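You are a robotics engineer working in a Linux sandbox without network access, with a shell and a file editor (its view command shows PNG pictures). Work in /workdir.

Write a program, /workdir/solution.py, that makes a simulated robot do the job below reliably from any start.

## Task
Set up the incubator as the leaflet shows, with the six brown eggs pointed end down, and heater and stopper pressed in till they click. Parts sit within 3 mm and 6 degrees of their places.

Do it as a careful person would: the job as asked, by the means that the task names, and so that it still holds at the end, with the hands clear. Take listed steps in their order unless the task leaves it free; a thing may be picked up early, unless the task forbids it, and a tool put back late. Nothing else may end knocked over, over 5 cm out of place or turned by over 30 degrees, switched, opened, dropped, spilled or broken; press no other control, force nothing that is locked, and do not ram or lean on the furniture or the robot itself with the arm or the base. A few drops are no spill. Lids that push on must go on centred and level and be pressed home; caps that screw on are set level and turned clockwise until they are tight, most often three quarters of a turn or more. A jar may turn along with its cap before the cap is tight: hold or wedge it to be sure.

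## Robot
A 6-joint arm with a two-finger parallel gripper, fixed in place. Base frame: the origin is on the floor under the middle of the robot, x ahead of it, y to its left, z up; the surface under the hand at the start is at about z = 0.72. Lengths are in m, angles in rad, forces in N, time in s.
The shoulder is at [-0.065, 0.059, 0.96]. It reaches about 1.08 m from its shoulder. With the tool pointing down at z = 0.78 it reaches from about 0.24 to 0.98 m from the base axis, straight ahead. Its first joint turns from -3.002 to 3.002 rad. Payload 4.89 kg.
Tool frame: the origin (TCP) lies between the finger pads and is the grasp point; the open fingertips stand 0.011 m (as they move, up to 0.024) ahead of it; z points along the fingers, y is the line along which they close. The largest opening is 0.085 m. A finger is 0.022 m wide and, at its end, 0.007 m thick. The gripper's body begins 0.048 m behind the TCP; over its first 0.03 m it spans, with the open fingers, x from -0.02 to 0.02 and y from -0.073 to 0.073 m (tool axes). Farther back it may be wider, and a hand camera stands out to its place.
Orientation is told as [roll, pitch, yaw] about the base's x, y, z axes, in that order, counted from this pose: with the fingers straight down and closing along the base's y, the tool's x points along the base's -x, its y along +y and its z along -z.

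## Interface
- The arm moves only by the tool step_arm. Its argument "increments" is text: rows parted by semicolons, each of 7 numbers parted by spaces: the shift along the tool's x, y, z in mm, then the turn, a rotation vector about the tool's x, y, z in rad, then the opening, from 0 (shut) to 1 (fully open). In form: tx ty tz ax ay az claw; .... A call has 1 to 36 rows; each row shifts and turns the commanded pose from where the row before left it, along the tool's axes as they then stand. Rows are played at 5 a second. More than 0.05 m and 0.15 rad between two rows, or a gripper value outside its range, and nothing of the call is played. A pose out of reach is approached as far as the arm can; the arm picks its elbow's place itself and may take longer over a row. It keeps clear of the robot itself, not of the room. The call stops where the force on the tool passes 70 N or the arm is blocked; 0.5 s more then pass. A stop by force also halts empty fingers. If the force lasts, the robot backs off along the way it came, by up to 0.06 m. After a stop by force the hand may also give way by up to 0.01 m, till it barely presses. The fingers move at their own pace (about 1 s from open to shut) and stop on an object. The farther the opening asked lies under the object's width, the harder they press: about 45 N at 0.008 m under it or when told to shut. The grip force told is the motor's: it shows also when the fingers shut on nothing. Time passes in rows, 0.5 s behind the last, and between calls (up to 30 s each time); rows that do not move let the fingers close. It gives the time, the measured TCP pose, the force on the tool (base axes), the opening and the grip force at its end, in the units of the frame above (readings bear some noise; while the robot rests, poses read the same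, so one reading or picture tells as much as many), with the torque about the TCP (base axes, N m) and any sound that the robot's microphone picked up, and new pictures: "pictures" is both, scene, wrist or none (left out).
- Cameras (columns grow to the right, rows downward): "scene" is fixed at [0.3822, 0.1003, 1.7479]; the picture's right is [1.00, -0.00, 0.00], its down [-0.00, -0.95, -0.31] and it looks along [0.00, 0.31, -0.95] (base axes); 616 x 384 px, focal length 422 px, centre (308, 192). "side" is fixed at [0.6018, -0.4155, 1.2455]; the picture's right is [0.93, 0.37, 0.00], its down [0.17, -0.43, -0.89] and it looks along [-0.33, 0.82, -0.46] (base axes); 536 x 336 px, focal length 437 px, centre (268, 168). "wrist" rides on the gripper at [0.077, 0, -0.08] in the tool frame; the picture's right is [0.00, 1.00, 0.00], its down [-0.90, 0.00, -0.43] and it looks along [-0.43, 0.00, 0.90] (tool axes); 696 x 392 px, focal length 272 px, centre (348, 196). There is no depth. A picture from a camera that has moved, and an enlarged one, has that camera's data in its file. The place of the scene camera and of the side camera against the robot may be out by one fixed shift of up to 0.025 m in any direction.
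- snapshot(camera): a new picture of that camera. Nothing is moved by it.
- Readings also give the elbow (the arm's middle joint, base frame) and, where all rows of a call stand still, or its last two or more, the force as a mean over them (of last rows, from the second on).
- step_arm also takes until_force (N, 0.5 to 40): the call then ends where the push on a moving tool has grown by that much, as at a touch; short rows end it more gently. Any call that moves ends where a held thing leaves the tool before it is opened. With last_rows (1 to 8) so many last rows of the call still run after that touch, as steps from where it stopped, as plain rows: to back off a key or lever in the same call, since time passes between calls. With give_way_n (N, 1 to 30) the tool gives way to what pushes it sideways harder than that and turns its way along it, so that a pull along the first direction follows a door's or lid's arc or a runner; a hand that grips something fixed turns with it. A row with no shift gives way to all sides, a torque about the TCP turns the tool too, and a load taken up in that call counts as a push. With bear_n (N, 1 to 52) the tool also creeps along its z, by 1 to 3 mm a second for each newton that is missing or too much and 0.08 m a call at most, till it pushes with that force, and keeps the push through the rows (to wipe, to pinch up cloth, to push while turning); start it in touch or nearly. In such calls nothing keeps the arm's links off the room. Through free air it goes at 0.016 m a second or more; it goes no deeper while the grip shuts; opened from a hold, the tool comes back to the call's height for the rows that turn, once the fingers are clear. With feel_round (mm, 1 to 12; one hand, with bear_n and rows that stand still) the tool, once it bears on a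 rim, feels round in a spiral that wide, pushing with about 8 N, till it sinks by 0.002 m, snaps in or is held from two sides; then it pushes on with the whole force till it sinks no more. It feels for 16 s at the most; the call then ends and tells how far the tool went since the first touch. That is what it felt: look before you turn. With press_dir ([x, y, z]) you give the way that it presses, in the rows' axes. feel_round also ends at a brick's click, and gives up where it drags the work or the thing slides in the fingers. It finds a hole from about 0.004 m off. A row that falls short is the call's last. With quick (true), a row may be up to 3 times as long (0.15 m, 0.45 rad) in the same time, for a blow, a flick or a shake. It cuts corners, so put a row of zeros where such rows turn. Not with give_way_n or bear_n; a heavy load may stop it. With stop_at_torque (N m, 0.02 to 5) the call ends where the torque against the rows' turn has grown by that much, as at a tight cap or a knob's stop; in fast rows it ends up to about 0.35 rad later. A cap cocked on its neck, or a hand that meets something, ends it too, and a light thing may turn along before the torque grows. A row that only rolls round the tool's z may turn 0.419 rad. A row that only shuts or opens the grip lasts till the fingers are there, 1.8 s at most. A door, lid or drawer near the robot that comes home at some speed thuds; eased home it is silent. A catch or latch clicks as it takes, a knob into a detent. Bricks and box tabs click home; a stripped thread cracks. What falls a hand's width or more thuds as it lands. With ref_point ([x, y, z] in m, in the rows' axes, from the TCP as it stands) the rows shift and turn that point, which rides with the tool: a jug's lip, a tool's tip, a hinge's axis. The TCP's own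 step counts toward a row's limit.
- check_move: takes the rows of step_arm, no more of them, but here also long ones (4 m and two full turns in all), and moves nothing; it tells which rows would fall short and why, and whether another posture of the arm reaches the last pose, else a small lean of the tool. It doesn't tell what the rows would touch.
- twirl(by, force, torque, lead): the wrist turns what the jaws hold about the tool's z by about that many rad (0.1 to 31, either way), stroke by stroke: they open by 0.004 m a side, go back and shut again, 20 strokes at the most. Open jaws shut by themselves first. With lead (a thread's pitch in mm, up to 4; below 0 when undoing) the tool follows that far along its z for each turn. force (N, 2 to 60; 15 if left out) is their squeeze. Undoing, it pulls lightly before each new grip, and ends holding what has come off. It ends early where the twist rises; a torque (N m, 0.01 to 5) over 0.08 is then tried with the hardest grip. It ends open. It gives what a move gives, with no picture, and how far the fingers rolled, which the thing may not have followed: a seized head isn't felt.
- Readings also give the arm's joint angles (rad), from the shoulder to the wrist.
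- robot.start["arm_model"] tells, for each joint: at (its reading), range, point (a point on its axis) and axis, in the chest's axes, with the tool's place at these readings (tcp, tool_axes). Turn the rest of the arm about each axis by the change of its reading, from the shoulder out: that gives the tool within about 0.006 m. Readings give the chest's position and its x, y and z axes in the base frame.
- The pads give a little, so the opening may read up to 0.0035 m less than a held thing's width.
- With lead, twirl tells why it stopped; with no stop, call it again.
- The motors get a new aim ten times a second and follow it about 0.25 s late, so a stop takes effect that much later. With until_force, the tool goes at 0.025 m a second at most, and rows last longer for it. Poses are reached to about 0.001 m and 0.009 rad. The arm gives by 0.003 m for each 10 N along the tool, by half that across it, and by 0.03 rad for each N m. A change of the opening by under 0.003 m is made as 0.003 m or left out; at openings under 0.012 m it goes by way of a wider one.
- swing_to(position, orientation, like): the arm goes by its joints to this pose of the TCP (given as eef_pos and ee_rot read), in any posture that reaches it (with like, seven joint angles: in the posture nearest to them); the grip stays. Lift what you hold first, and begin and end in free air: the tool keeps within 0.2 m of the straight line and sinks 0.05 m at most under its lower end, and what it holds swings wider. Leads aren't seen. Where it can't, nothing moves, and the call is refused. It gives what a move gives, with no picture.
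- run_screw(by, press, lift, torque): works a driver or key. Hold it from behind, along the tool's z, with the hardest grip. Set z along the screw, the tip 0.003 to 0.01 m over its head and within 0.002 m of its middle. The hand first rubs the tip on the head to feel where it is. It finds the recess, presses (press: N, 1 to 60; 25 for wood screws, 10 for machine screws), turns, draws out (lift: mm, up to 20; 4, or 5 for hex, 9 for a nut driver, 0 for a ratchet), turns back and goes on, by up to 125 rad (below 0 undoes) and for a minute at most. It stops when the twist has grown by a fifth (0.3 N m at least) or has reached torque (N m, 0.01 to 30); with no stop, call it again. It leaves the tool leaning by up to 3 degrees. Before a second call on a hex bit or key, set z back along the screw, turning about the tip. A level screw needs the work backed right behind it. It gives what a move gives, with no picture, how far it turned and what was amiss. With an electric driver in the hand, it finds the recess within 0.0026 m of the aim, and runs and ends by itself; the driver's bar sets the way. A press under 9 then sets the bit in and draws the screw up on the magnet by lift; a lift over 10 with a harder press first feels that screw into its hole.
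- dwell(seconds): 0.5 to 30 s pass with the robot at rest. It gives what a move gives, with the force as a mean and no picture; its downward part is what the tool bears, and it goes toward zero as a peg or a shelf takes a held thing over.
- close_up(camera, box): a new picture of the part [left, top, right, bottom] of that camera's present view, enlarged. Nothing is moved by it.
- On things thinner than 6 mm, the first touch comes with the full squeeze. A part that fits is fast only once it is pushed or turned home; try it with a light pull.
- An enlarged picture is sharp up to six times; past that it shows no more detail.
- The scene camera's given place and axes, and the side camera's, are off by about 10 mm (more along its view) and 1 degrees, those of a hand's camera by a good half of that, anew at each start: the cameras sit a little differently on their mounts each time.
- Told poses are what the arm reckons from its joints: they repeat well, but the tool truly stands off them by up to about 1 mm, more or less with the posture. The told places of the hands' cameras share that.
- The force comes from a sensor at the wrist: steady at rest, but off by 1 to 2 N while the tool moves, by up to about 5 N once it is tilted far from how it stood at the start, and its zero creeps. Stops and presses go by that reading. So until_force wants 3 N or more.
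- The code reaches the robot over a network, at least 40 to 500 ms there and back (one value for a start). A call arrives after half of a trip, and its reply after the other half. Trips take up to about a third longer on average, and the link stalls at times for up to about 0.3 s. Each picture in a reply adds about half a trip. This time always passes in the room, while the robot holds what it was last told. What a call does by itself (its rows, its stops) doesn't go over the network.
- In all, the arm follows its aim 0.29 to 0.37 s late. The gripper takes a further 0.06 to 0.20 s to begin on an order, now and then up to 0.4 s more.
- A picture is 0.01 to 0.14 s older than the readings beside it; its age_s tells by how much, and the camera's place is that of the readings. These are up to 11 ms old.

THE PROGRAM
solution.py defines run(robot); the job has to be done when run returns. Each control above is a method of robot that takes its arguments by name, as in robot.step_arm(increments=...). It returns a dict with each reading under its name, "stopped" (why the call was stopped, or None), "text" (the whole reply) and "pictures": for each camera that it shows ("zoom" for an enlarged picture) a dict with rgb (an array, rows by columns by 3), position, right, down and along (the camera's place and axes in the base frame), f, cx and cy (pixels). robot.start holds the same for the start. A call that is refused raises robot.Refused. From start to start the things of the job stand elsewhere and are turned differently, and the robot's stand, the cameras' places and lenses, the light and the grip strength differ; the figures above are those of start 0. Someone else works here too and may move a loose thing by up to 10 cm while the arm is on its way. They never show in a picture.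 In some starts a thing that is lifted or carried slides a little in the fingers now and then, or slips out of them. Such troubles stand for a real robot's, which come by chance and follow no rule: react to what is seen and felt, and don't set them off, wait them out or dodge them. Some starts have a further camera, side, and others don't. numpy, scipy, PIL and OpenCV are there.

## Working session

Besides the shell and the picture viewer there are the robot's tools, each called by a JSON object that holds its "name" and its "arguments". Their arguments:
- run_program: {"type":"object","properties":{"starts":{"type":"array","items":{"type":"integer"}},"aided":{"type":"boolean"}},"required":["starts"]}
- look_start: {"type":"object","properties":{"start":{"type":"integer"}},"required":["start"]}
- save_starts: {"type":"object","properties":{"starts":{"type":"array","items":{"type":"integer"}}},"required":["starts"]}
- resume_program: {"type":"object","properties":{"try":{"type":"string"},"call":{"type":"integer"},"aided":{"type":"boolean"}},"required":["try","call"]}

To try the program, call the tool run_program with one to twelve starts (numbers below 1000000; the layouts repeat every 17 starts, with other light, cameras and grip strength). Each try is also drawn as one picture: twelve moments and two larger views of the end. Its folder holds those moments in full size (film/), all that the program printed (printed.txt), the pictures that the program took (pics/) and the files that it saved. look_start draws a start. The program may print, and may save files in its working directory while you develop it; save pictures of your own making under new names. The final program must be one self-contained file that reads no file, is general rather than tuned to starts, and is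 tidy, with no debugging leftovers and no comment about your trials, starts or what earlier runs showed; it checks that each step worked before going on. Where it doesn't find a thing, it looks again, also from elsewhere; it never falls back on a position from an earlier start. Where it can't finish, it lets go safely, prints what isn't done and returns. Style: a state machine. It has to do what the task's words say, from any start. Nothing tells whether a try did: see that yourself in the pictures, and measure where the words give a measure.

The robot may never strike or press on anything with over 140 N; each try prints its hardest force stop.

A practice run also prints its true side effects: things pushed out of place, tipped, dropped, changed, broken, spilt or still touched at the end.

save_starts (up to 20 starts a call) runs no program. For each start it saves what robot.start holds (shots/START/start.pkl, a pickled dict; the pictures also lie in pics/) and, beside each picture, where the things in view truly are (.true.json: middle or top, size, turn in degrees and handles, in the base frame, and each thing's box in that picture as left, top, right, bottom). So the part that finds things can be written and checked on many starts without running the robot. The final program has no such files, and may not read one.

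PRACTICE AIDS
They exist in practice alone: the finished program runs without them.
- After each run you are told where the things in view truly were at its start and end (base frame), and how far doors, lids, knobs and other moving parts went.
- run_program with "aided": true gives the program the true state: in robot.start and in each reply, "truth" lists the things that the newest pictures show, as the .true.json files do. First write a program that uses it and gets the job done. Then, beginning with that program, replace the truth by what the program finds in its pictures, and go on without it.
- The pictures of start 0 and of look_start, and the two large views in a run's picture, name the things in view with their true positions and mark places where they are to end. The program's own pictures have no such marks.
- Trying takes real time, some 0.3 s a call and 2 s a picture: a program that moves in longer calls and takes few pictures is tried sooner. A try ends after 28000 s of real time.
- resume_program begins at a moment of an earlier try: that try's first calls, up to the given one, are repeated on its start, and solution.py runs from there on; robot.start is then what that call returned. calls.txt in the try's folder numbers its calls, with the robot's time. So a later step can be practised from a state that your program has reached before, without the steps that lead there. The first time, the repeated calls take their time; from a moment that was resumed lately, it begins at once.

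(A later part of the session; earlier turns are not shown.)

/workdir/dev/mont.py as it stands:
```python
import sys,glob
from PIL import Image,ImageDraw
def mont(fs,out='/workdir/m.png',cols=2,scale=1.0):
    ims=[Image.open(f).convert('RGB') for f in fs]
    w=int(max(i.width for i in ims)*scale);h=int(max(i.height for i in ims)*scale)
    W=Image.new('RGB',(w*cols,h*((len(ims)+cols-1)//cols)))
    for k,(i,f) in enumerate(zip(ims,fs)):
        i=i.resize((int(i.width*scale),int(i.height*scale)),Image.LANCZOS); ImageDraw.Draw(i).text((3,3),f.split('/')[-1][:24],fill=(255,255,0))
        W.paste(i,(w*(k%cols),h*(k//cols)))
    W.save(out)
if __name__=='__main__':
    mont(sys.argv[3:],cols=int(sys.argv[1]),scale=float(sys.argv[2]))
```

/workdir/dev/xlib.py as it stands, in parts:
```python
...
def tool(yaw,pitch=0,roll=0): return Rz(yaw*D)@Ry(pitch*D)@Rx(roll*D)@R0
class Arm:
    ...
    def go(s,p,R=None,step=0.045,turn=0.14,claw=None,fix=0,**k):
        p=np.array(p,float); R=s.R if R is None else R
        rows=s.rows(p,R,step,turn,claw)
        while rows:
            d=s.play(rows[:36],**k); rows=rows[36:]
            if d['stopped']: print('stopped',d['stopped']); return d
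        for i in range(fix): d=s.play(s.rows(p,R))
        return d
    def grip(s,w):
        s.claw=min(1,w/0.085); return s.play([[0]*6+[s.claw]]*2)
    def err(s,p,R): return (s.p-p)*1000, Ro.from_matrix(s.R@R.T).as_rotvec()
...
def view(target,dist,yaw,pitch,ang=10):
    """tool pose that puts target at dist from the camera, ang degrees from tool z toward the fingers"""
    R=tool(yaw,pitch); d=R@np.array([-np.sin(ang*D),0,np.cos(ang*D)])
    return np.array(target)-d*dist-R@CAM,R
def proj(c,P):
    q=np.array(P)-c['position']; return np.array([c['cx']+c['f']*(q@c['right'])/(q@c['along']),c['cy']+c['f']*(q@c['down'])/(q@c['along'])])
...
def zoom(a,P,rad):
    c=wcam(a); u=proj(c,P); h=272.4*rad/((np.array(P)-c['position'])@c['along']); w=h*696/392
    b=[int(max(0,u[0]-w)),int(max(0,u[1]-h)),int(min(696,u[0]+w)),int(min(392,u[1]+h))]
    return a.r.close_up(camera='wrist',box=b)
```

```bash
cd /workdir; cat runs/005_start0/calls.txt | head -5 | cut -c1-300; cat > dev/x2.py <<'E'
def run(robot):
    a=Arm(robot)
    a.go([0.3,0.4,1.0],tool(45))
    def chk(p,R):
        rv=Ro.from_matrix(a.R.T@R).as_rotvec()
        d=robot.check_move(increments=' '.join('%.4f'%v for v in list(a.R.T@(p-a.p)*1000)+list(rv)+[1]))
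        print(p,d['text'][:500],list(d))
    for P,rad,dist,yaw,pitch in [([0.1,0.493,0.74],0.035,0.24,45,-62),([0.519,0.09,0.747],0.035,0.24,95,-62),([0.1,0.493,0.74],0.035,0.24,-45,-62),([0.1,0.493,0.74],0.035,0.24,135,-62),([0.1,0.493,0.74],0.035,0.24,45,45)]:
        p,R=view(P,dist,yaw,pitch,ang=18); chk(p,R)
    p,R=view([0.1,0.493,0.74],0.24,45,-62,ang=18); d=a.go(p,R); print(d['text'])
    a.go([0.2,0.6,1.1],tool(45))
    c=robot.start['pictures']['side']
    for t in robot.start['truth']:
        if t['name'] in('incubator base','clear dome','white egg carrier','black drive shaft','yellow heater','blue filler stopper','stem thermometer') or (t['name']=='brown egg' and t['centre'][2]<0.75):
            u=proj(c,t['centre']); h=max(28,0.45*max(t['size'])*c['f']/np.linalg.norm(t['centre']-c['position'])); w=h*536/336
            robot.close_up(camera='side',box=[int(max(0,u[0]-w)),int(max(0,u[1]-h)),int(min(536,u[0]+w)),int(min(336,u[1]+h))])
E
cat dev/xlib.py dev/x2.py > solution.py
```

```text
1 2.0 s step_arm
2 3.2 s step_arm
3 4.3 s step_arm
4 4.4 s close_up
5 5.6 s step_arm
```

{"name": "run_program", "arguments": {"starts": [9], "aided": true}}

```text
start 9: the program ran to its end; ended at 10 s after 19 calls; force stops 0; side effects: none; picture: runs/006_start9/film.png
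truly, at the start (base frame, m): incubator base middle [0.592, 0.448, 0.744], turned -45.0 degrees; blue water pot middle [0.431, 0.353, 0.73], turned 46.0 degrees; blue water pot middle [0.5, 0.31, 0.73], turned 34.0 degrees; stem thermometer middle [0.421, 0.462, 0.743], turned 37.0 degrees; brown egg middle [0.539, 0.226, 0.747], turned -166.0 degrees; brown egg middle [0.661, 0.302, 0.755], turned -45.0 degrees; clear dome middle [0.497, 0.655, 0.77], turned -46.0 degrees; brown egg middle [0.708, 0.255, 0.755], turned -45.0 degrees; brown egg middle [0.684, 0.087, 0.747], turned -54.0 degrees; white egg carrier middle [0.815, 0.358, 0.74], turned -45.0 degrees; brown egg middle [0.831, 0.189, 0.747], turned -127.0 degrees; black drive shaft middle [0.462, 0.48, 0.761], turned -45.0 degrees; brown egg middle [0.617, 0.151, 0.747], turned -88.0 degrees; yellow heater middle [0.264, 0.504, 0.736], turned -44.0 degrees; blue filler stopper middle [0.352, 0.453, 0.731], turned 132.0 degrees; incubator parts board middle [0.382, 0.521, 0.743], turned -45.0 degrees
truly, at the end (base frame, m): incubator base middle [0.592, 0.448, 0.744], turned -45.0 degrees; blue water pot middle [0.431, 0.353, 0.73], turned 46.0 degrees; blue water pot middle [0.5, 0.31, 0.73], turned 34.0 degrees; stem thermometer middle [0.421, 0.462, 0.743], turned 37.0 degrees; brown egg middle [0.539, 0.226, 0.747], turned -166.0 degrees; brown egg middle [0.661, 0.302, 0.755], turned -45.0 degrees; clear dome middle [0.497, 0.655, 0.77], turned -46.0 degrees; brown egg middle [0.708, 0.255, 0.755], turned -45.0 degrees; brown egg middle [0.684, 0.087, 0.747], turned -54.0 degrees; white egg carrier middle [0.815, 0.358, 0.74], turned -45.0 degrees; brown egg middle [0.831, 0.189, 0.747],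 turned -127.0 degrees; black drive shaft middle [0.462, 0.48, 0.761], turned -45.0 degrees; brown egg middle [0.617, 0.151, 0.747], turned -88.0 degrees; yellow heater middle [0.264, 0.504, 0.736], turned -44.0 degrees; blue filler stopper middle [0.352, 0.453, 0.731], turned 132.0 degrees; oak stave middle [0.124, 0.78, 0.778], turned 45.0 degrees
[0.0084 0.4014 0.8121] every row is in reach ['stopped', 'text', 'every row is in reach', 'truth', 'pictures']
[ 0.5303 -0.0391  0.8191] every row is in reach ['stopped', 'text', 'every row is in reach', 'truth', 'pictures']
[0.0084 0.5846 0.8121] every row is in reach ['stopped', 'text', 'every row is in reach', 'truth', 'pictures']
[0.1916 0.4014 0.8121] every row is in reach ['stopped', 'text', 'every row is in reach', 'truth', 'pictures']
[0.1755 0.5685 0.8428] every row is in reach ['stopped', 'text', 'every row is in reach', 'truth', 'pictures']
time: 5.2
eef_pos: [0.0083, 0.4011, 0.8126]
ee_rot: [0.01, -1.08, 0.777]
force: [-0.1, 2.0, 3.4]
wrist_torque: [-0.43, 0.28, -0.12]
gripper_width: 0.0853
finger_force: 0.0
joint angles: [1.822, 0.866, 0.0, 2.543, 4.173, 2.433, 0.675]
elbow: [-0.0269, 0.3121, 1.2349]
joints allow a turn about the tool's z of: [2.269, -3.665]
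chest position: [-0.0, 0.0001, 0.9601]
chest axes: [[1.0, 0.0001, 0.0], [-0.0001, 1.0, 0.0], [0.0, 0.0, 1.0]]
```

```bash
cd /workdir; python3 dev/mont.py 3 1.1 $(ls runs/006_start9/pics/*zoom.png) runs/005_start0/film/03*
```

```text
(no output)
```

View /workdir/m.png

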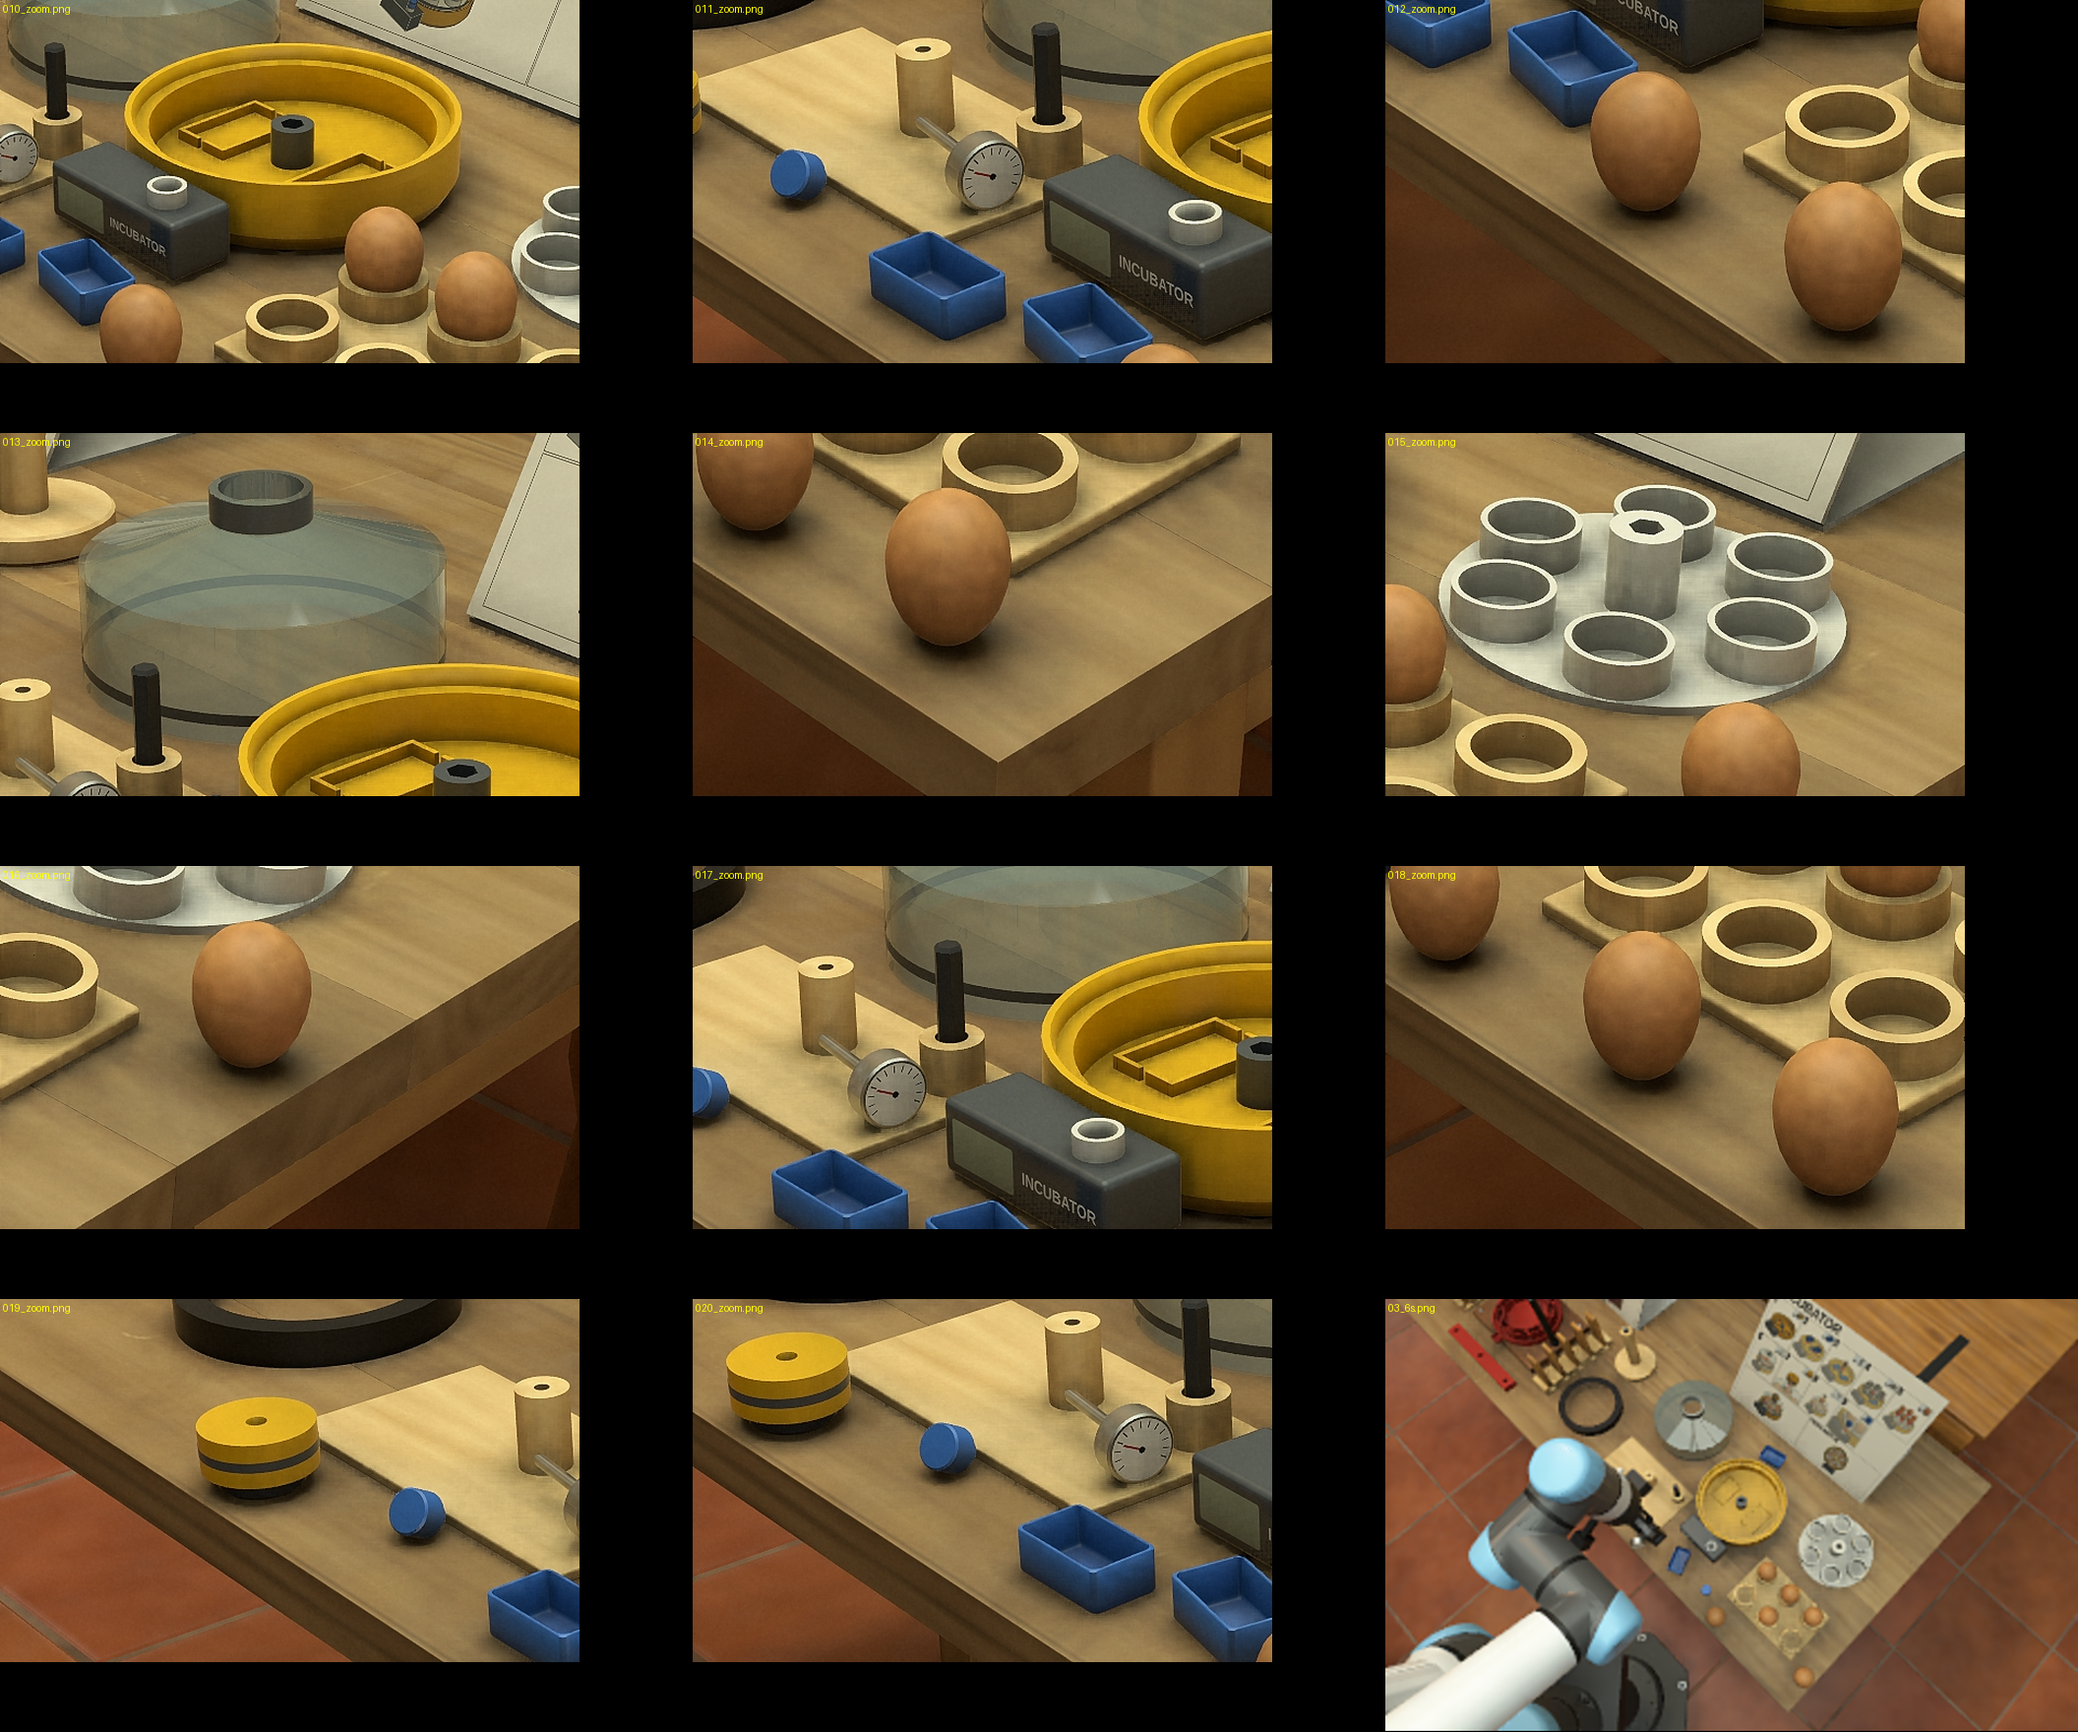

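```bash
cd /workdir; cat > dev/meas.py <<'E'
"""offline measuring tool: named parameters, mm and degrees"""
import numpy as np, cv2, json
from scipy.spatial.transform import Rotation as Ro
from scipy.optimize import least_squares
np.set_printoptions(precision=3,suppress=True,linewidth=200)
D=np.pi/180
class V:
    def __init__(s,f):
        j=json.load(open(f.replace('.png','.json'))); s.rgb=cv2.imread(f)[:,:,::-1].copy(); s.name=f
        s.img=cv2.GaussianBlur(s.rgb.astype(np.float32),(0,0),0.8)
        M=np.array([j['right'],j['down'],j['along']]).T; s.R=Ro.from_matrix(M).as_matrix(); s.t=np.array(j['position'])*1000
        s.f,s.cx,s.cy=j['f'],j['cx'],j['cy']; s.key='c'
    def pose(s,p):
        k=s.key
        if k+'x' not in p: return s.R,s.t
        return s.R@Ro.from_rotvec(np.array([p[k+'a'],p[k+'b'],p[k+'c']])*D).as_matrix(), s.t+s.R@[p[k+'x'],p[k+'y'],p[k+'z']]
    def proj(s,P,p):
        R,t=s.pose(p); q=(P-t)@R; f=s.f*(1+p.get('df',0)/100); u=q[:,:2]/q[:,2:]
        u=u*(1+p.get('k1',0)/100*(u**2).sum(1,keepdims=True))
        return u*f+[s.cx-.5,s.cy-.5]
def circ(r,z,c=(0,0),n=60,a0=0,a1=360):
    a=np.linspace(a0,a1,n+1)*D; return np.c_[c[0]+r*np.cos(a),c[1]+r*np.sin(a),np.full(n+1,float(z))]
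def line(a,b,n=8,m=0.12): return np.array(a)+np.linspace(m,1-m,n+1)[:,None]*(np.array(b)-a)
def poly(pts,n=6,m=0.15): return [line(pts[i],pts[(i+1)%len(pts)],n,m) for i in range(len(pts))]
def hexa(af,z,a0=0): return poly([[af/2/np.cos(30*D)*np.cos((a0+60*k)*D),af/2/np.cos(30*D)*np.sin((a0+60*k)*D),z] for k in range(6)],4,0.2)
def rect(x0,x1,y0,y1,z,n=8,m=0.12): return poly([[x0,y0,z],[x1,y0,z],[x1,y1,z],[x0,y1,z]],n,m)
def frame(p,k='o'):
    return Ro.from_euler('xyz',[p.get(k+'r',0),p.get(k+'p',0),p.get(k+'w',0)],degrees=True).as_matrix(),np.array([p[k+'x'],p[k+'y'],p[k+'z']])
def curves(model,p,v):
    R,t=frame(p); eye=(v.pose(p)[1]-t)@R
    cs=model(p,eye); A=[];B=[];S=[];I=[]
    for i,(c,sg) in enumerate(cs):
        A.append(c[:-1]);B.append(c[1:]);S+= [sg]*(len(c)-1); I+=[i]*(len(c)-1)
    n=[len(a) for a in A]
    a=v.proj(np.vstack(A)@R.T+t,p); b=v.proj(np.vstack(B)@R.T+t,p); d=b-a; d/=np.linalg.norm(d,axis=1)[:,None]+1e-9
    # the normal at a point from both neighbours
    I=np.array(I); dd=d.copy(); same=I[1:]==I[:-1]; dd[1:][same]+=d[:-1][same]; dd/=np.linalg.norm(dd,axis=1)[:,None]+1e-9
    return a,np.c_[dd[:,1],-dd[:,0]],np.array(S),I
def search(v,uv,n,S,span):
    s=np.arange(-span-1,span+1.01,.5); X=(uv[:,None]+s[None,:,None]*n[:,None]).astype(np.float32)
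    pr=cv2.remap(v.img,X[...,0],X[...,1],cv2.INTER_CUBIC,borderMode=cv2.BORDER_REPLICATE); g=(pr[:,2:]-pr[:,:-2]); s=s[1:-1]
    m=np.linalg.norm(g,axis=2); m=np.where(S[:,None]*g.sum(2)<0,0,m)
    pk=(m[:,1:-1]>=m[:,2:])&(m[:,1:-1]>m[:,:-2]); sc=np.where(pk,m[:,1:-1],0)*np.exp(-.5*(s[1:-1]/(span*.7))**2)
    k=sc.argmax(1)+1; i=np.arange(len(k)); a,b,c=m[i,k-1],m[i,k],m[i,k+1]
    off=s[k]+.25*(a-c)/np.minimum(a-2*b+c,-1e-6); H,W=v.img.shape[:2]
    ok=(sc.max(1)>3)&(uv[:,0]>2)&(uv[:,1]>2)&(uv[:,0]<W-3)&(uv[:,1]<H-3)
    return np.clip(off,-span,span),ok*np.minimum(1,b/10)
def fit(views,model,p,free,spans=(8,5,3,2,2),verbose=True):
    p=dict(p); free=free.split()
    for span in spans:
        T=[]
        for v in views:
            uv,n,S,I=curves(model,p,v); off,w=search(v,uv,n,S,span); T.append((uv+off[:,None]*n,n,w))
        x0=np.array([p[k] for k in free],float)
        def res(x):
            q=dict(p);q.update(zip(free,x))
            return np.concatenate([((curves(model,q,v)[0]-t)*n).sum(1)*w for v,(t,n,w) in zip(views,T)]+[(x-x0)*.03])
        r=least_squares(res,x0,loss='cauchy',f_scale=max(.3,span/6),max_nfev=12); p.update(zip(free,r.x))
    if verbose:
        sd=np.sqrt(np.diag(np.linalg.inv(r.jac.T@r.jac)))*.4
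        print('med %.2f'%np.median(abs(r.fun[r.fun!=0])),' '.join(f'{k}={p[k]:.2f}({s:.2f})' for k,s in zip(free,sd)))
    return p
def show(views,model,p,out='/workdir/m.png',cols=2,sc=1.3):
    ims=[]
    for v in views:
        im=cv2.resize(v.rgb,None,fx=sc,fy=sc,interpolation=cv2.INTER_CUBIC)
        uv,n,S,I=curves(model,p,v)
        for u in uv:
            if abs(u).max()<5000: cv2.circle(im,tuple(int(a) for a in ((u+.5)*sc-.5)*16),16,(255,0,0),-1,cv2.LINE_AA,4)
        ims.append(im)
    h=max(i.shape[0] for i in ims);w=max(i.shape[1] for i in ims); W=np.zeros((h*((len(ims)+cols-1)//cols),w*cols,3),np.uint8)
    for k,i in enumerate(ims): W[h*(k//cols):h*(k//cols)+i.shape[0],w*(k%cols):w*(k%cols)+i.shape[1]]=i
    cv2.imwrite(out,W[:,:,::-1])
E
cat > t.py <<'E'
import sys; sys.path.insert(0,'dev')
from meas import *
vs=[V(f'runs/004_start0/pics/{n}_zoom.png') for n in ['004','009','014','019','024','027']]
def base(p,eye):
    cs=[(circ(p['hr'],p['hz'],n=30),0),(circ(p['R'],p['H'],n=90),0)]
    if p['st']>=0: cs+=[(circ(p['nr'],p['nz'],(p['nx'],p['ny']),n=24),0)]
    if p['st']>0:
        cs+=[(circ(p['R2'],p['H'],n=90),0),(circ(p['R3'],p['H3'],n=90),0),(circ(p['nr2'],p['nz'],(p['nx'],p['ny']),n=24),0)]
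        cs+=[(c,0) for c in hexa(p['af'],p['hz'],30)]
    if p['st']>1:
      for s in(1,-1):
        cs+=[(c,0) for c in rect(s*(p['px']-p['pa']),s*(p['px']+p['pa']),-p['pb'],p['pb'],p['pz'])]
        cs+=[(c,0) for c in rect(s*(p['px']-p['pa']-p['pt']),s*(p['px']+p['pa']+p['pt']),-p['pb']-p['pt'],p['pb']+p['pt'],p['pz'])]
    return cs
p=dict(ox=394.1,oy=462.1,oz=720,ow=-45,R=100,H=48,hr=12,hz=32,nr=11,nr2=8,nz=46,nx=35,ny=-120,R2=95,R3=86,H3=40,af=13,px=45,pa=18,pb=29,pz=14,pt=2.5,st=-1,cx=0,cy=0,cz=0,ca=0,cb=0,cc=0)
p=fit(vs,base,p,'ox oy cx cy cz ca cb cc hz',spans=(20,14,8,5,3))
p['st']=2
show(vs,base,p)
import pickle;pickle.dump(p,open('p.pkl','wb'))
E
python3 t.py
```

```text
med 0.30 ox=392.41(0.04) oy=461.77(0.04) cx=-0.89(0.33) cy=2.41(0.31) cz=-6.23(0.07) ca=0.95(0.06) cb=0.94(0.06) cc=-0.80(0.12) hz=9.56(0.33)
```

View /workdir/m.png

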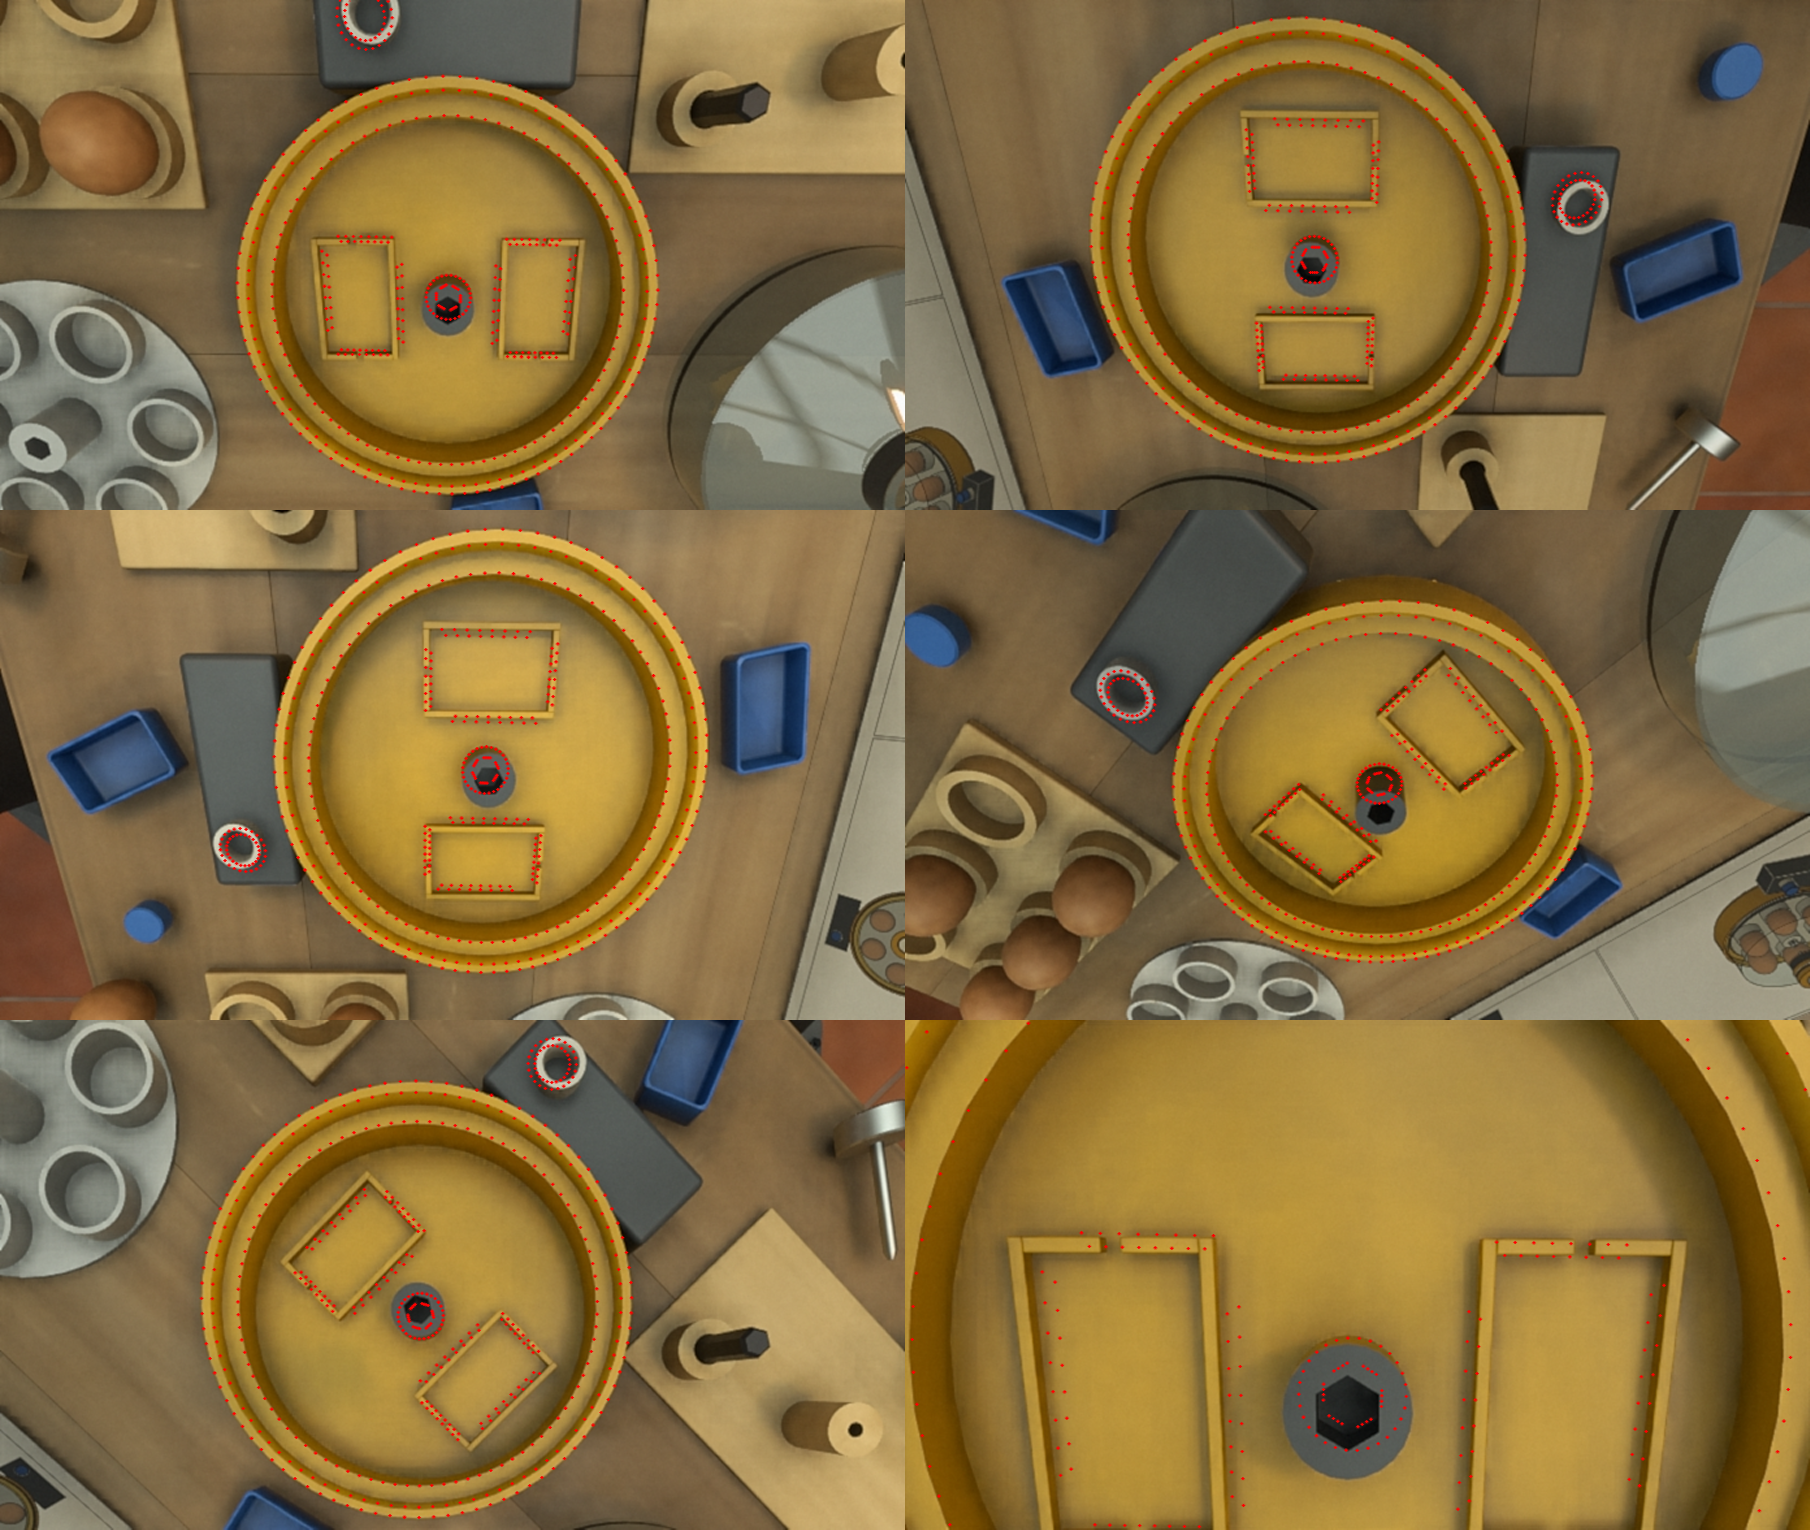

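```bash
cd /workdir; cat > t.py <<'E'
import sys; sys.path.insert(0,'dev')
from meas import *
import pickle
vs=[V(f'runs/004_start0/pics/{n}_zoom.png') for n in ['004','009','014','019','024','027']]
def base(p,eye):
    cs=[(circ(p['hr'],p['hz'],n=30),0),(circ(p['R'],p['H'],n=90),1)]
    cs+=[(circ(p['nr'],p['nz'],(p['nx'],p['ny']),n=24),1)]
    cs+=[(circ(p['R2'],p['H'],n=90),-1),(circ(p['R3'],p['H3'],n=90),-1),(circ(p['nr2'],p['nz'],(p['nx'],p['ny']),n=24),-1)]
    cs+=[(c,-1) for c in hexa(p['af'],p['hz'],30)]
    for s in(1,-1):
        cs+=[(c,-1) for c in rect(s*p['px']-p['pa'],s*p['px']+p['pa'],-p['pb'],p['pb'],p['pz'])]
        cs+=[(c,1) for c in rect(s*p['px']-p['pa']-p['pt'],s*p['px']+p['pa']+p['pt'],-p['pb']-p['pt'],p['pb']+p['pt'],p['pz'])]
    return cs
p=pickle.load(open('p.pkl','rb')); p.update(hz=32,px=48,nx=34,ny=-119,nz=48,pz=15,df=0,k1=0)
p=fit(vs,base,p,'ox oy cx cy cz ca cb cc hz nx ny nz px',spans=(8,5,3))
al='ox oy oz ow cx cy cz ca cb cc hz nx ny nz px R2 R3 H3 hr nr nr2 af pa pb pt pz'
p=fit(vs,base,p,al,spans=(4,3,2,2))
q=fit(vs,base,p,al+' R df k1',spans=(2,2))
q=fit(vs,base,p,al+' R',spans=(2,2))
for v in vs: fit([v],base,p,'ox oy oz ow',spans=(2,2))
pickle.dump(p,open('p0.pkl','wb'))
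E
python3 t.py
```

```text
med 0.79 ox=392.69(0.02) oy=461.49(0.02) cx=1.69(0.17) cy=2.78(0.17) cz=-5.94(0.05) ca=1.08(0.03) cb=0.27(0.03) cc=-0.12(0.03) hz=38.43(0.13) nx=29.93(0.07) ny=-122.07(0.05) nz=49.87(0.13) px=48.67(0.02)
med 0.16 ox=392.74(0.02) oy=461.44(0.01) oz=718.52(0.07) ow=-45.15(0.04) cx=1.10(0.12) cy=0.20(0.11) cz=-5.20(0.07) ca=0.65(0.02) cb=0.33(0.02) cc=0.02(0.05) hz=38.29(0.11) nx=30.01(0.06) ny=-121.90(0.05) nz=50.22(0.12) px=47.99(0.02) R2=95.86(0.02) R3=85.71(0.03) H3=39.03(0.08) hr=12.95(0.02) nr=11.16(0.03) nr2=8.14(0.03) af=12.46(0.05) pa=18.04(0.02) pb=29.04(0.02) pt=2.55(0.02) pz=20.50(0.09)
med 0.15 ox=392.77(0.03) oy=461.46(0.02) oz=718.80(0.12) ow=-45.16(0.04) cx=1.08(0.11) cy=-0.12(0.18) cz=-3.36(0.36) ca=0.57(0.02) cb=0.34(0.02) cc=0.03(0.04) hz=38.05(0.13) nx=30.04(0.07) ny=-122.03(0.16) nz=49.98(0.12) px=48.02(0.07) R2=95.88(0.11) R3=85.75(0.11) H3=38.86(0.09) hr=12.95(0.03) nr=11.18(0.03) nr2=8.16(0.03) af=12.46(0.05) pa=18.05(0.03) pb=29.06(0.06) pt=2.56(0.02) pz=20.22(0.14) R=100.01(0.12) df=-0.73(0.23) k1=-0.43(0.16)
med 0.16 ox=392.70(0.02) oy=461.40(0.02) oz=718.46(0.07) ow=-45.14(0.04) cx=1.10(0.11) cy=-0.40(0.14) cz=-4.32(0.16) ca=0.59(0.02) cb=0.33(0.02) cc=0.02(0.04) hz=38.29(0.11) nx=29.93(0.06) ny=-121.55(0.07) nz=50.06(0.12) px=47.82(0.03) R2=95.56(0.06) R3=85.43(0.05) H3=38.98(0.08) hr=12.90(0.02) nr=11.13(0.03) nr2=8.12(0.03) af=12.41(0.05) pa=17.97(0.02) pb=28.90(0.03) pt=2.55(0.02) pz=20.55(0.09) R=99.66(0.06)
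med 0.11 ox=392.73(0.02) oy=461.32(0.02) oz=718.47(0.05) ow=-45.14(0.03)
med 0.11 ox=392.65(0.02) oy=461.47(0.02) oz=718.81(0.05) ow=-45.15(0.02)
med 0.11 ox=392.81(0.02) oy=461.53(0.02) oz=718.44(0.05) ow=-45.14(0.03)
med 0.13 ox=392.79(0.03) oy=461.45(0.02) oz=718.46(0.05) ow=-45.13(0.03)
med 0.11 ox=392.82(0.02) oy=461.41(0.02) oz=718.27(0.05) ow=-45.15(0.03)
med 0.19 ox=392.72(0.02) oy=461.41(0.02) oz=718.77(0.06) ow=-45.14(0.03)
```

```bash
cd /workdir; cat > dev/x3.py <<'E'
def run(robot):
    a=Arm(robot)
    home=([0.35,0.42,1.0],tool(45))
    a.go(*home)
    L=[([0.1,0.493,0.74],0.035,0.24,45,-62),([0.159,0.398,0.737],0.04,0.22,45,-55),([0.25,0.48,0.76],0.05,0.33,55,-50),([0.283,0.665,0.77],0.1,0.42,65,-45),([0.283,0.665,0.80],0.04,0.3,75,-25),([0.257,0.331,0.73],0.03,0.22,0,-55),([0.318,0.266,0.73],0.02,0.24,0,-58),([0.519,0.09,0.747],0.035,0.24,60,-62),([0.604,0.358,0.74],0.075,0.35,90,-35),([0.604,0.358,0.74],0.08,0.3,0,-25),([0.472,0.232,0.74],0.08,0.3,45,-25),([0.472,0.232,0.74],0.08,0.3,135,-10),([0.394,0.462,0.74],0.06,0.3,45,-30)]
    for P,rad,dist,yaw,pitch in L:
        p,R=view(P,dist,yaw,pitch,ang=18); a.go(a.p+[0,0,0.1]); d=a.go(p+[0,0,0.1],R); d=a.go(p,R,fix=1); print(p,a.err(p,R),d['joint angles'],d['stopped']); zoom(a,P,rad)
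        if np.linalg.norm(a.p-p)>0.01: print(d['text']); a.go(*home)
    a.go(*home)
    c=robot.start['pictures']['side']
    P=np.array([0.45,0.0,1.1]); v=P+[0,0,.1]-c['position']; az=np.degrees(np.arctan2(v[1],v[0]))
    for yaw,w,h in [(az,0.085,0.11),(az,0.042,0.11),(az,0.0,0.11),(az-90,0.0,0.11)]:
        a.go(P,tool(yaw),fix=1); d=a.grip(w); print(a.p,yaw,a.w,d['finger_force'])
        Q=P+[0,0,0.075];u=proj(c,Q); h=h*c['f']/np.linalg.norm(Q-c['position']); ww=h*536/336
        robot.close_up(camera='side',box=[int(max(0,u[0]-ww)),int(max(0,u[1]-h)),int(min(536,u[0]+ww)),int(min(336,u[1]+h))])
    for w in [0.012,0.022,0.034,0.042,0.056,0.07,0.085]:
        d=a.grip(w); print(w,a.w,d['finger_force'],d['time'])
    robot.close_up(camera='side',box=[405,160,445,190])
E
cat dev/xlib.py dev/x3.py > solution.py
```

```text
(no output)
```

{"name": "run_program", "arguments": {"starts": [0], "aided": true}}

```text
start 0: the program ran to its end; ended at 127 s after 96 calls; force stops 0; side effects: none; picture: runs/007_start0/film.png
truly, at the start (base frame, m): incubator base middle [0.38, 0.448, 0.744], turned -45.0 degrees; blue water pot middle [0.257, 0.331, 0.73], turned 159.0 degrees; blue water pot middle [0.469, 0.581, 0.73], turned -123.0 degrees; stem thermometer middle [0.159, 0.398, 0.737], turned 11.0 degrees; brown egg middle [0.34, 0.208, 0.747], turned 118.0 degrees; brown egg middle [0.449, 0.302, 0.755], turned -45.0 degrees; clear dome middle [0.283, 0.665, 0.77], turned -45.0 degrees; brown egg middle [0.496, 0.255, 0.755], turned -45.0 degrees; brown egg middle [0.519, 0.09, 0.747], turned 28.0 degrees; white egg carrier middle [0.604, 0.358, 0.74], turned -46.0 degrees; brown egg middle [0.542, 0.209, 0.755], turned -45.0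 degrees; black drive shaft middle [0.25, 0.48, 0.761], turned -45.0 degrees; brown egg middle [0.449, 0.209, 0.755], turned -45.0 degrees; yellow heater middle [0.1, 0.493, 0.739], turned -11.0 degrees; blue filler stopper middle [0.318, 0.266, 0.73], turned -126.0 degrees; incubator parts board middle [0.17, 0.52, 0.743], turned -45.0 degrees
truly, at the end (base frame, m): incubator base middle [0.38, 0.448, 0.744], turned -45.0 degrees; blue water pot middle [0.257, 0.331, 0.73], turned 159.0 degrees; blue water pot middle [0.469, 0.581, 0.73], turned -123.0 degrees; stem thermometer middle [0.159, 0.398, 0.737], turned 11.0 degrees; brown egg middle [0.34, 0.208, 0.747], turned 118.0 degrees; brown egg middle [0.449, 0.302, 0.755], turned -45.0 degrees; clear dome middle [0.283, 0.665, 0.77], turned -45.0 degrees; brown egg middle [0.496, 0.255, 0.755], turned -45.0 degrees; brown egg middle [0.519, 0.09, 0.747], turned 28.0 degrees; white egg carrier middle [0.604, 0.358, 0.74], turned -46.0 degrees; brown egg middle [0.542, 0.209, 0.755], turned -45.0 degrees; black drive shaft middle [0.25, 0.48, 0.761], turned -45.0 degrees; brown egg middle [0.449, 0.209, 0.755], turned -45.0 degrees; yellow heater middle [0.1, 0.493, 0.739], turned -11.0 degrees; blue filler stopper middle [0.318, 0.266, 0.73], turned -126.0 degrees; wooden egg stand middle [0.472, 0.232, 0.732], turned -45.0 degrees
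e arm would meet the robot's body; short by 0.036 m and 0.105 rad)
joints allow a turn about the tool's z of: [3.142, -2.793]
chest position: [-0.0, 0.0001, 0.96]
chest axes: [[1.0, 0.0, 0.0], [0.0, 1.0, 0.0], [0.0, 0.0, 1.0]]
[0.2569 0.5674 0.9794] (array([-0.5582,  0.6627,  0.1569]), array([ 0.004 ,  0.0008, -0.0041])) [0.951, 0.154, 0.0, 2.018, 2.587, 1.421, -0.321] None
[0.1563 0.331  0.8115] (array([-0.9105, -0.1   ,  0.0896]), array([-0.0029,  0.0029, -0.0021])) [1.473, 0.515, 0.0, 2.597, 3.243, 2.522, 1.407] None
[0.1938 0.266  0.811 ] (array([ 0.5233, -0.1   , 93.6326]), array([0.0027, 0.0003, 0.0022])) [1.323, 0.157, 0.0, 2.779, 3.314, 2.534, 1.122] None
time: 47.5
eef_pos: [0.1943, 0.2659, 0.9046]
ee_rot: [0.005, -1.012, -0.002]
force: [3.3, 0.2, 1.8]
wrist_torque: [-0.04, 0.39, -0.01]
gripper_width: 0.0853
finger_force: 0.2
joint angles: [1.323, 0.157, 0.0, 2.779, 3.314, 2.534, 1.122]
elbow: [0.0699, 0.0661, 1.3802]
out of reach, approached as far as the arm can: row 1 (row 1: the arm would meet the robot's body; short by 0.031 m and 0.0 rad)
joints allow a turn about the tool's z of: [1.92, -4.189]
chest position: [-0.0, 0.0001, 0.96]
chest axes: [[1.0, 0.0, 0.0], [0.0, 1.0, 0.0], [0.0, 0.0, 1.0]]
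[ 0.4542 -0.0222  0.8191] (array([-0.6156, -0.0902,  0.3952]), array([-0.0049,  0.0017,  0.004 ])) [-1.012, 0.281, 0.0, 2.508, 2.068, 0.682, -2.419] None
[0.604  0.1874 0.9293] (array([-0.4   ,  0.0616,  0.1315]), array([ 0.0001, -0.0016,  0.0041])) [-0.159, 0.269, 0.0, 1.932, 2.091, 0.969, -1.768] None
[0.503  0.358  0.9194] (array([-0.3957, -0.6   ,  0.0569]), array([-0.0045,  0.0003,  0.0019])) [0.536, 0.237, 0.0, 2.098, 2.714, 1.791, 0.492] None
[0.4006 0.1606 0.9194] (array([ 0.2209, -0.0791, -0.1431]), array([ 0.0023,  0.0041, -0.0013])) [-0.178, -0.375, 0.0, 2.611, 2.492, 1.215, -0.915] None
[0.5081 0.1959 0.9395] (array([ 0.0531,  0.3469, -0.8706]), array([ 0.0031, -0.0039, -0.0021])) [0.065, 0.11, 0.0, 1.979, 1.977, 1.436, -2.297] None
[0.3118 0.3798 0.91  ] (array([0.2079, 0.3079, 0.1429]), array([-0.0049, -0.0012,  0.0031])) [0.653, -0.023, 0.0, 2.524, 3.019, 1.508, -0.119] None
[0.4505 0.0005 1.1006] 110.06942027938473 0.0853 0.1
[0.4502 0.0005 1.0998] 110.06942027938473 0.0418 0.1
[0.4501 0.0003 1.1007] 110.06942027938473 0.0 35.3
[ 0.4503 -0.0004  1.0998] 20.06942027938473 0.0 35.2
0.012 0.0119 0.1 116.2
0.022 0.022 0.2 117.8
0.034 0.0338 0.1 119.4
0.042 0.0421 0.1 121.1
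0.056 0.0562 0.1 122.7
0.07 0.0698 0.0 124.5
0.085 0.085 0.1 126.2
```

```bash
cd /workdir; python3 dev/mont.py 3 0.85 $(ls runs/007_start0/pics/*zoom.png)
```

```text
(no output)
```

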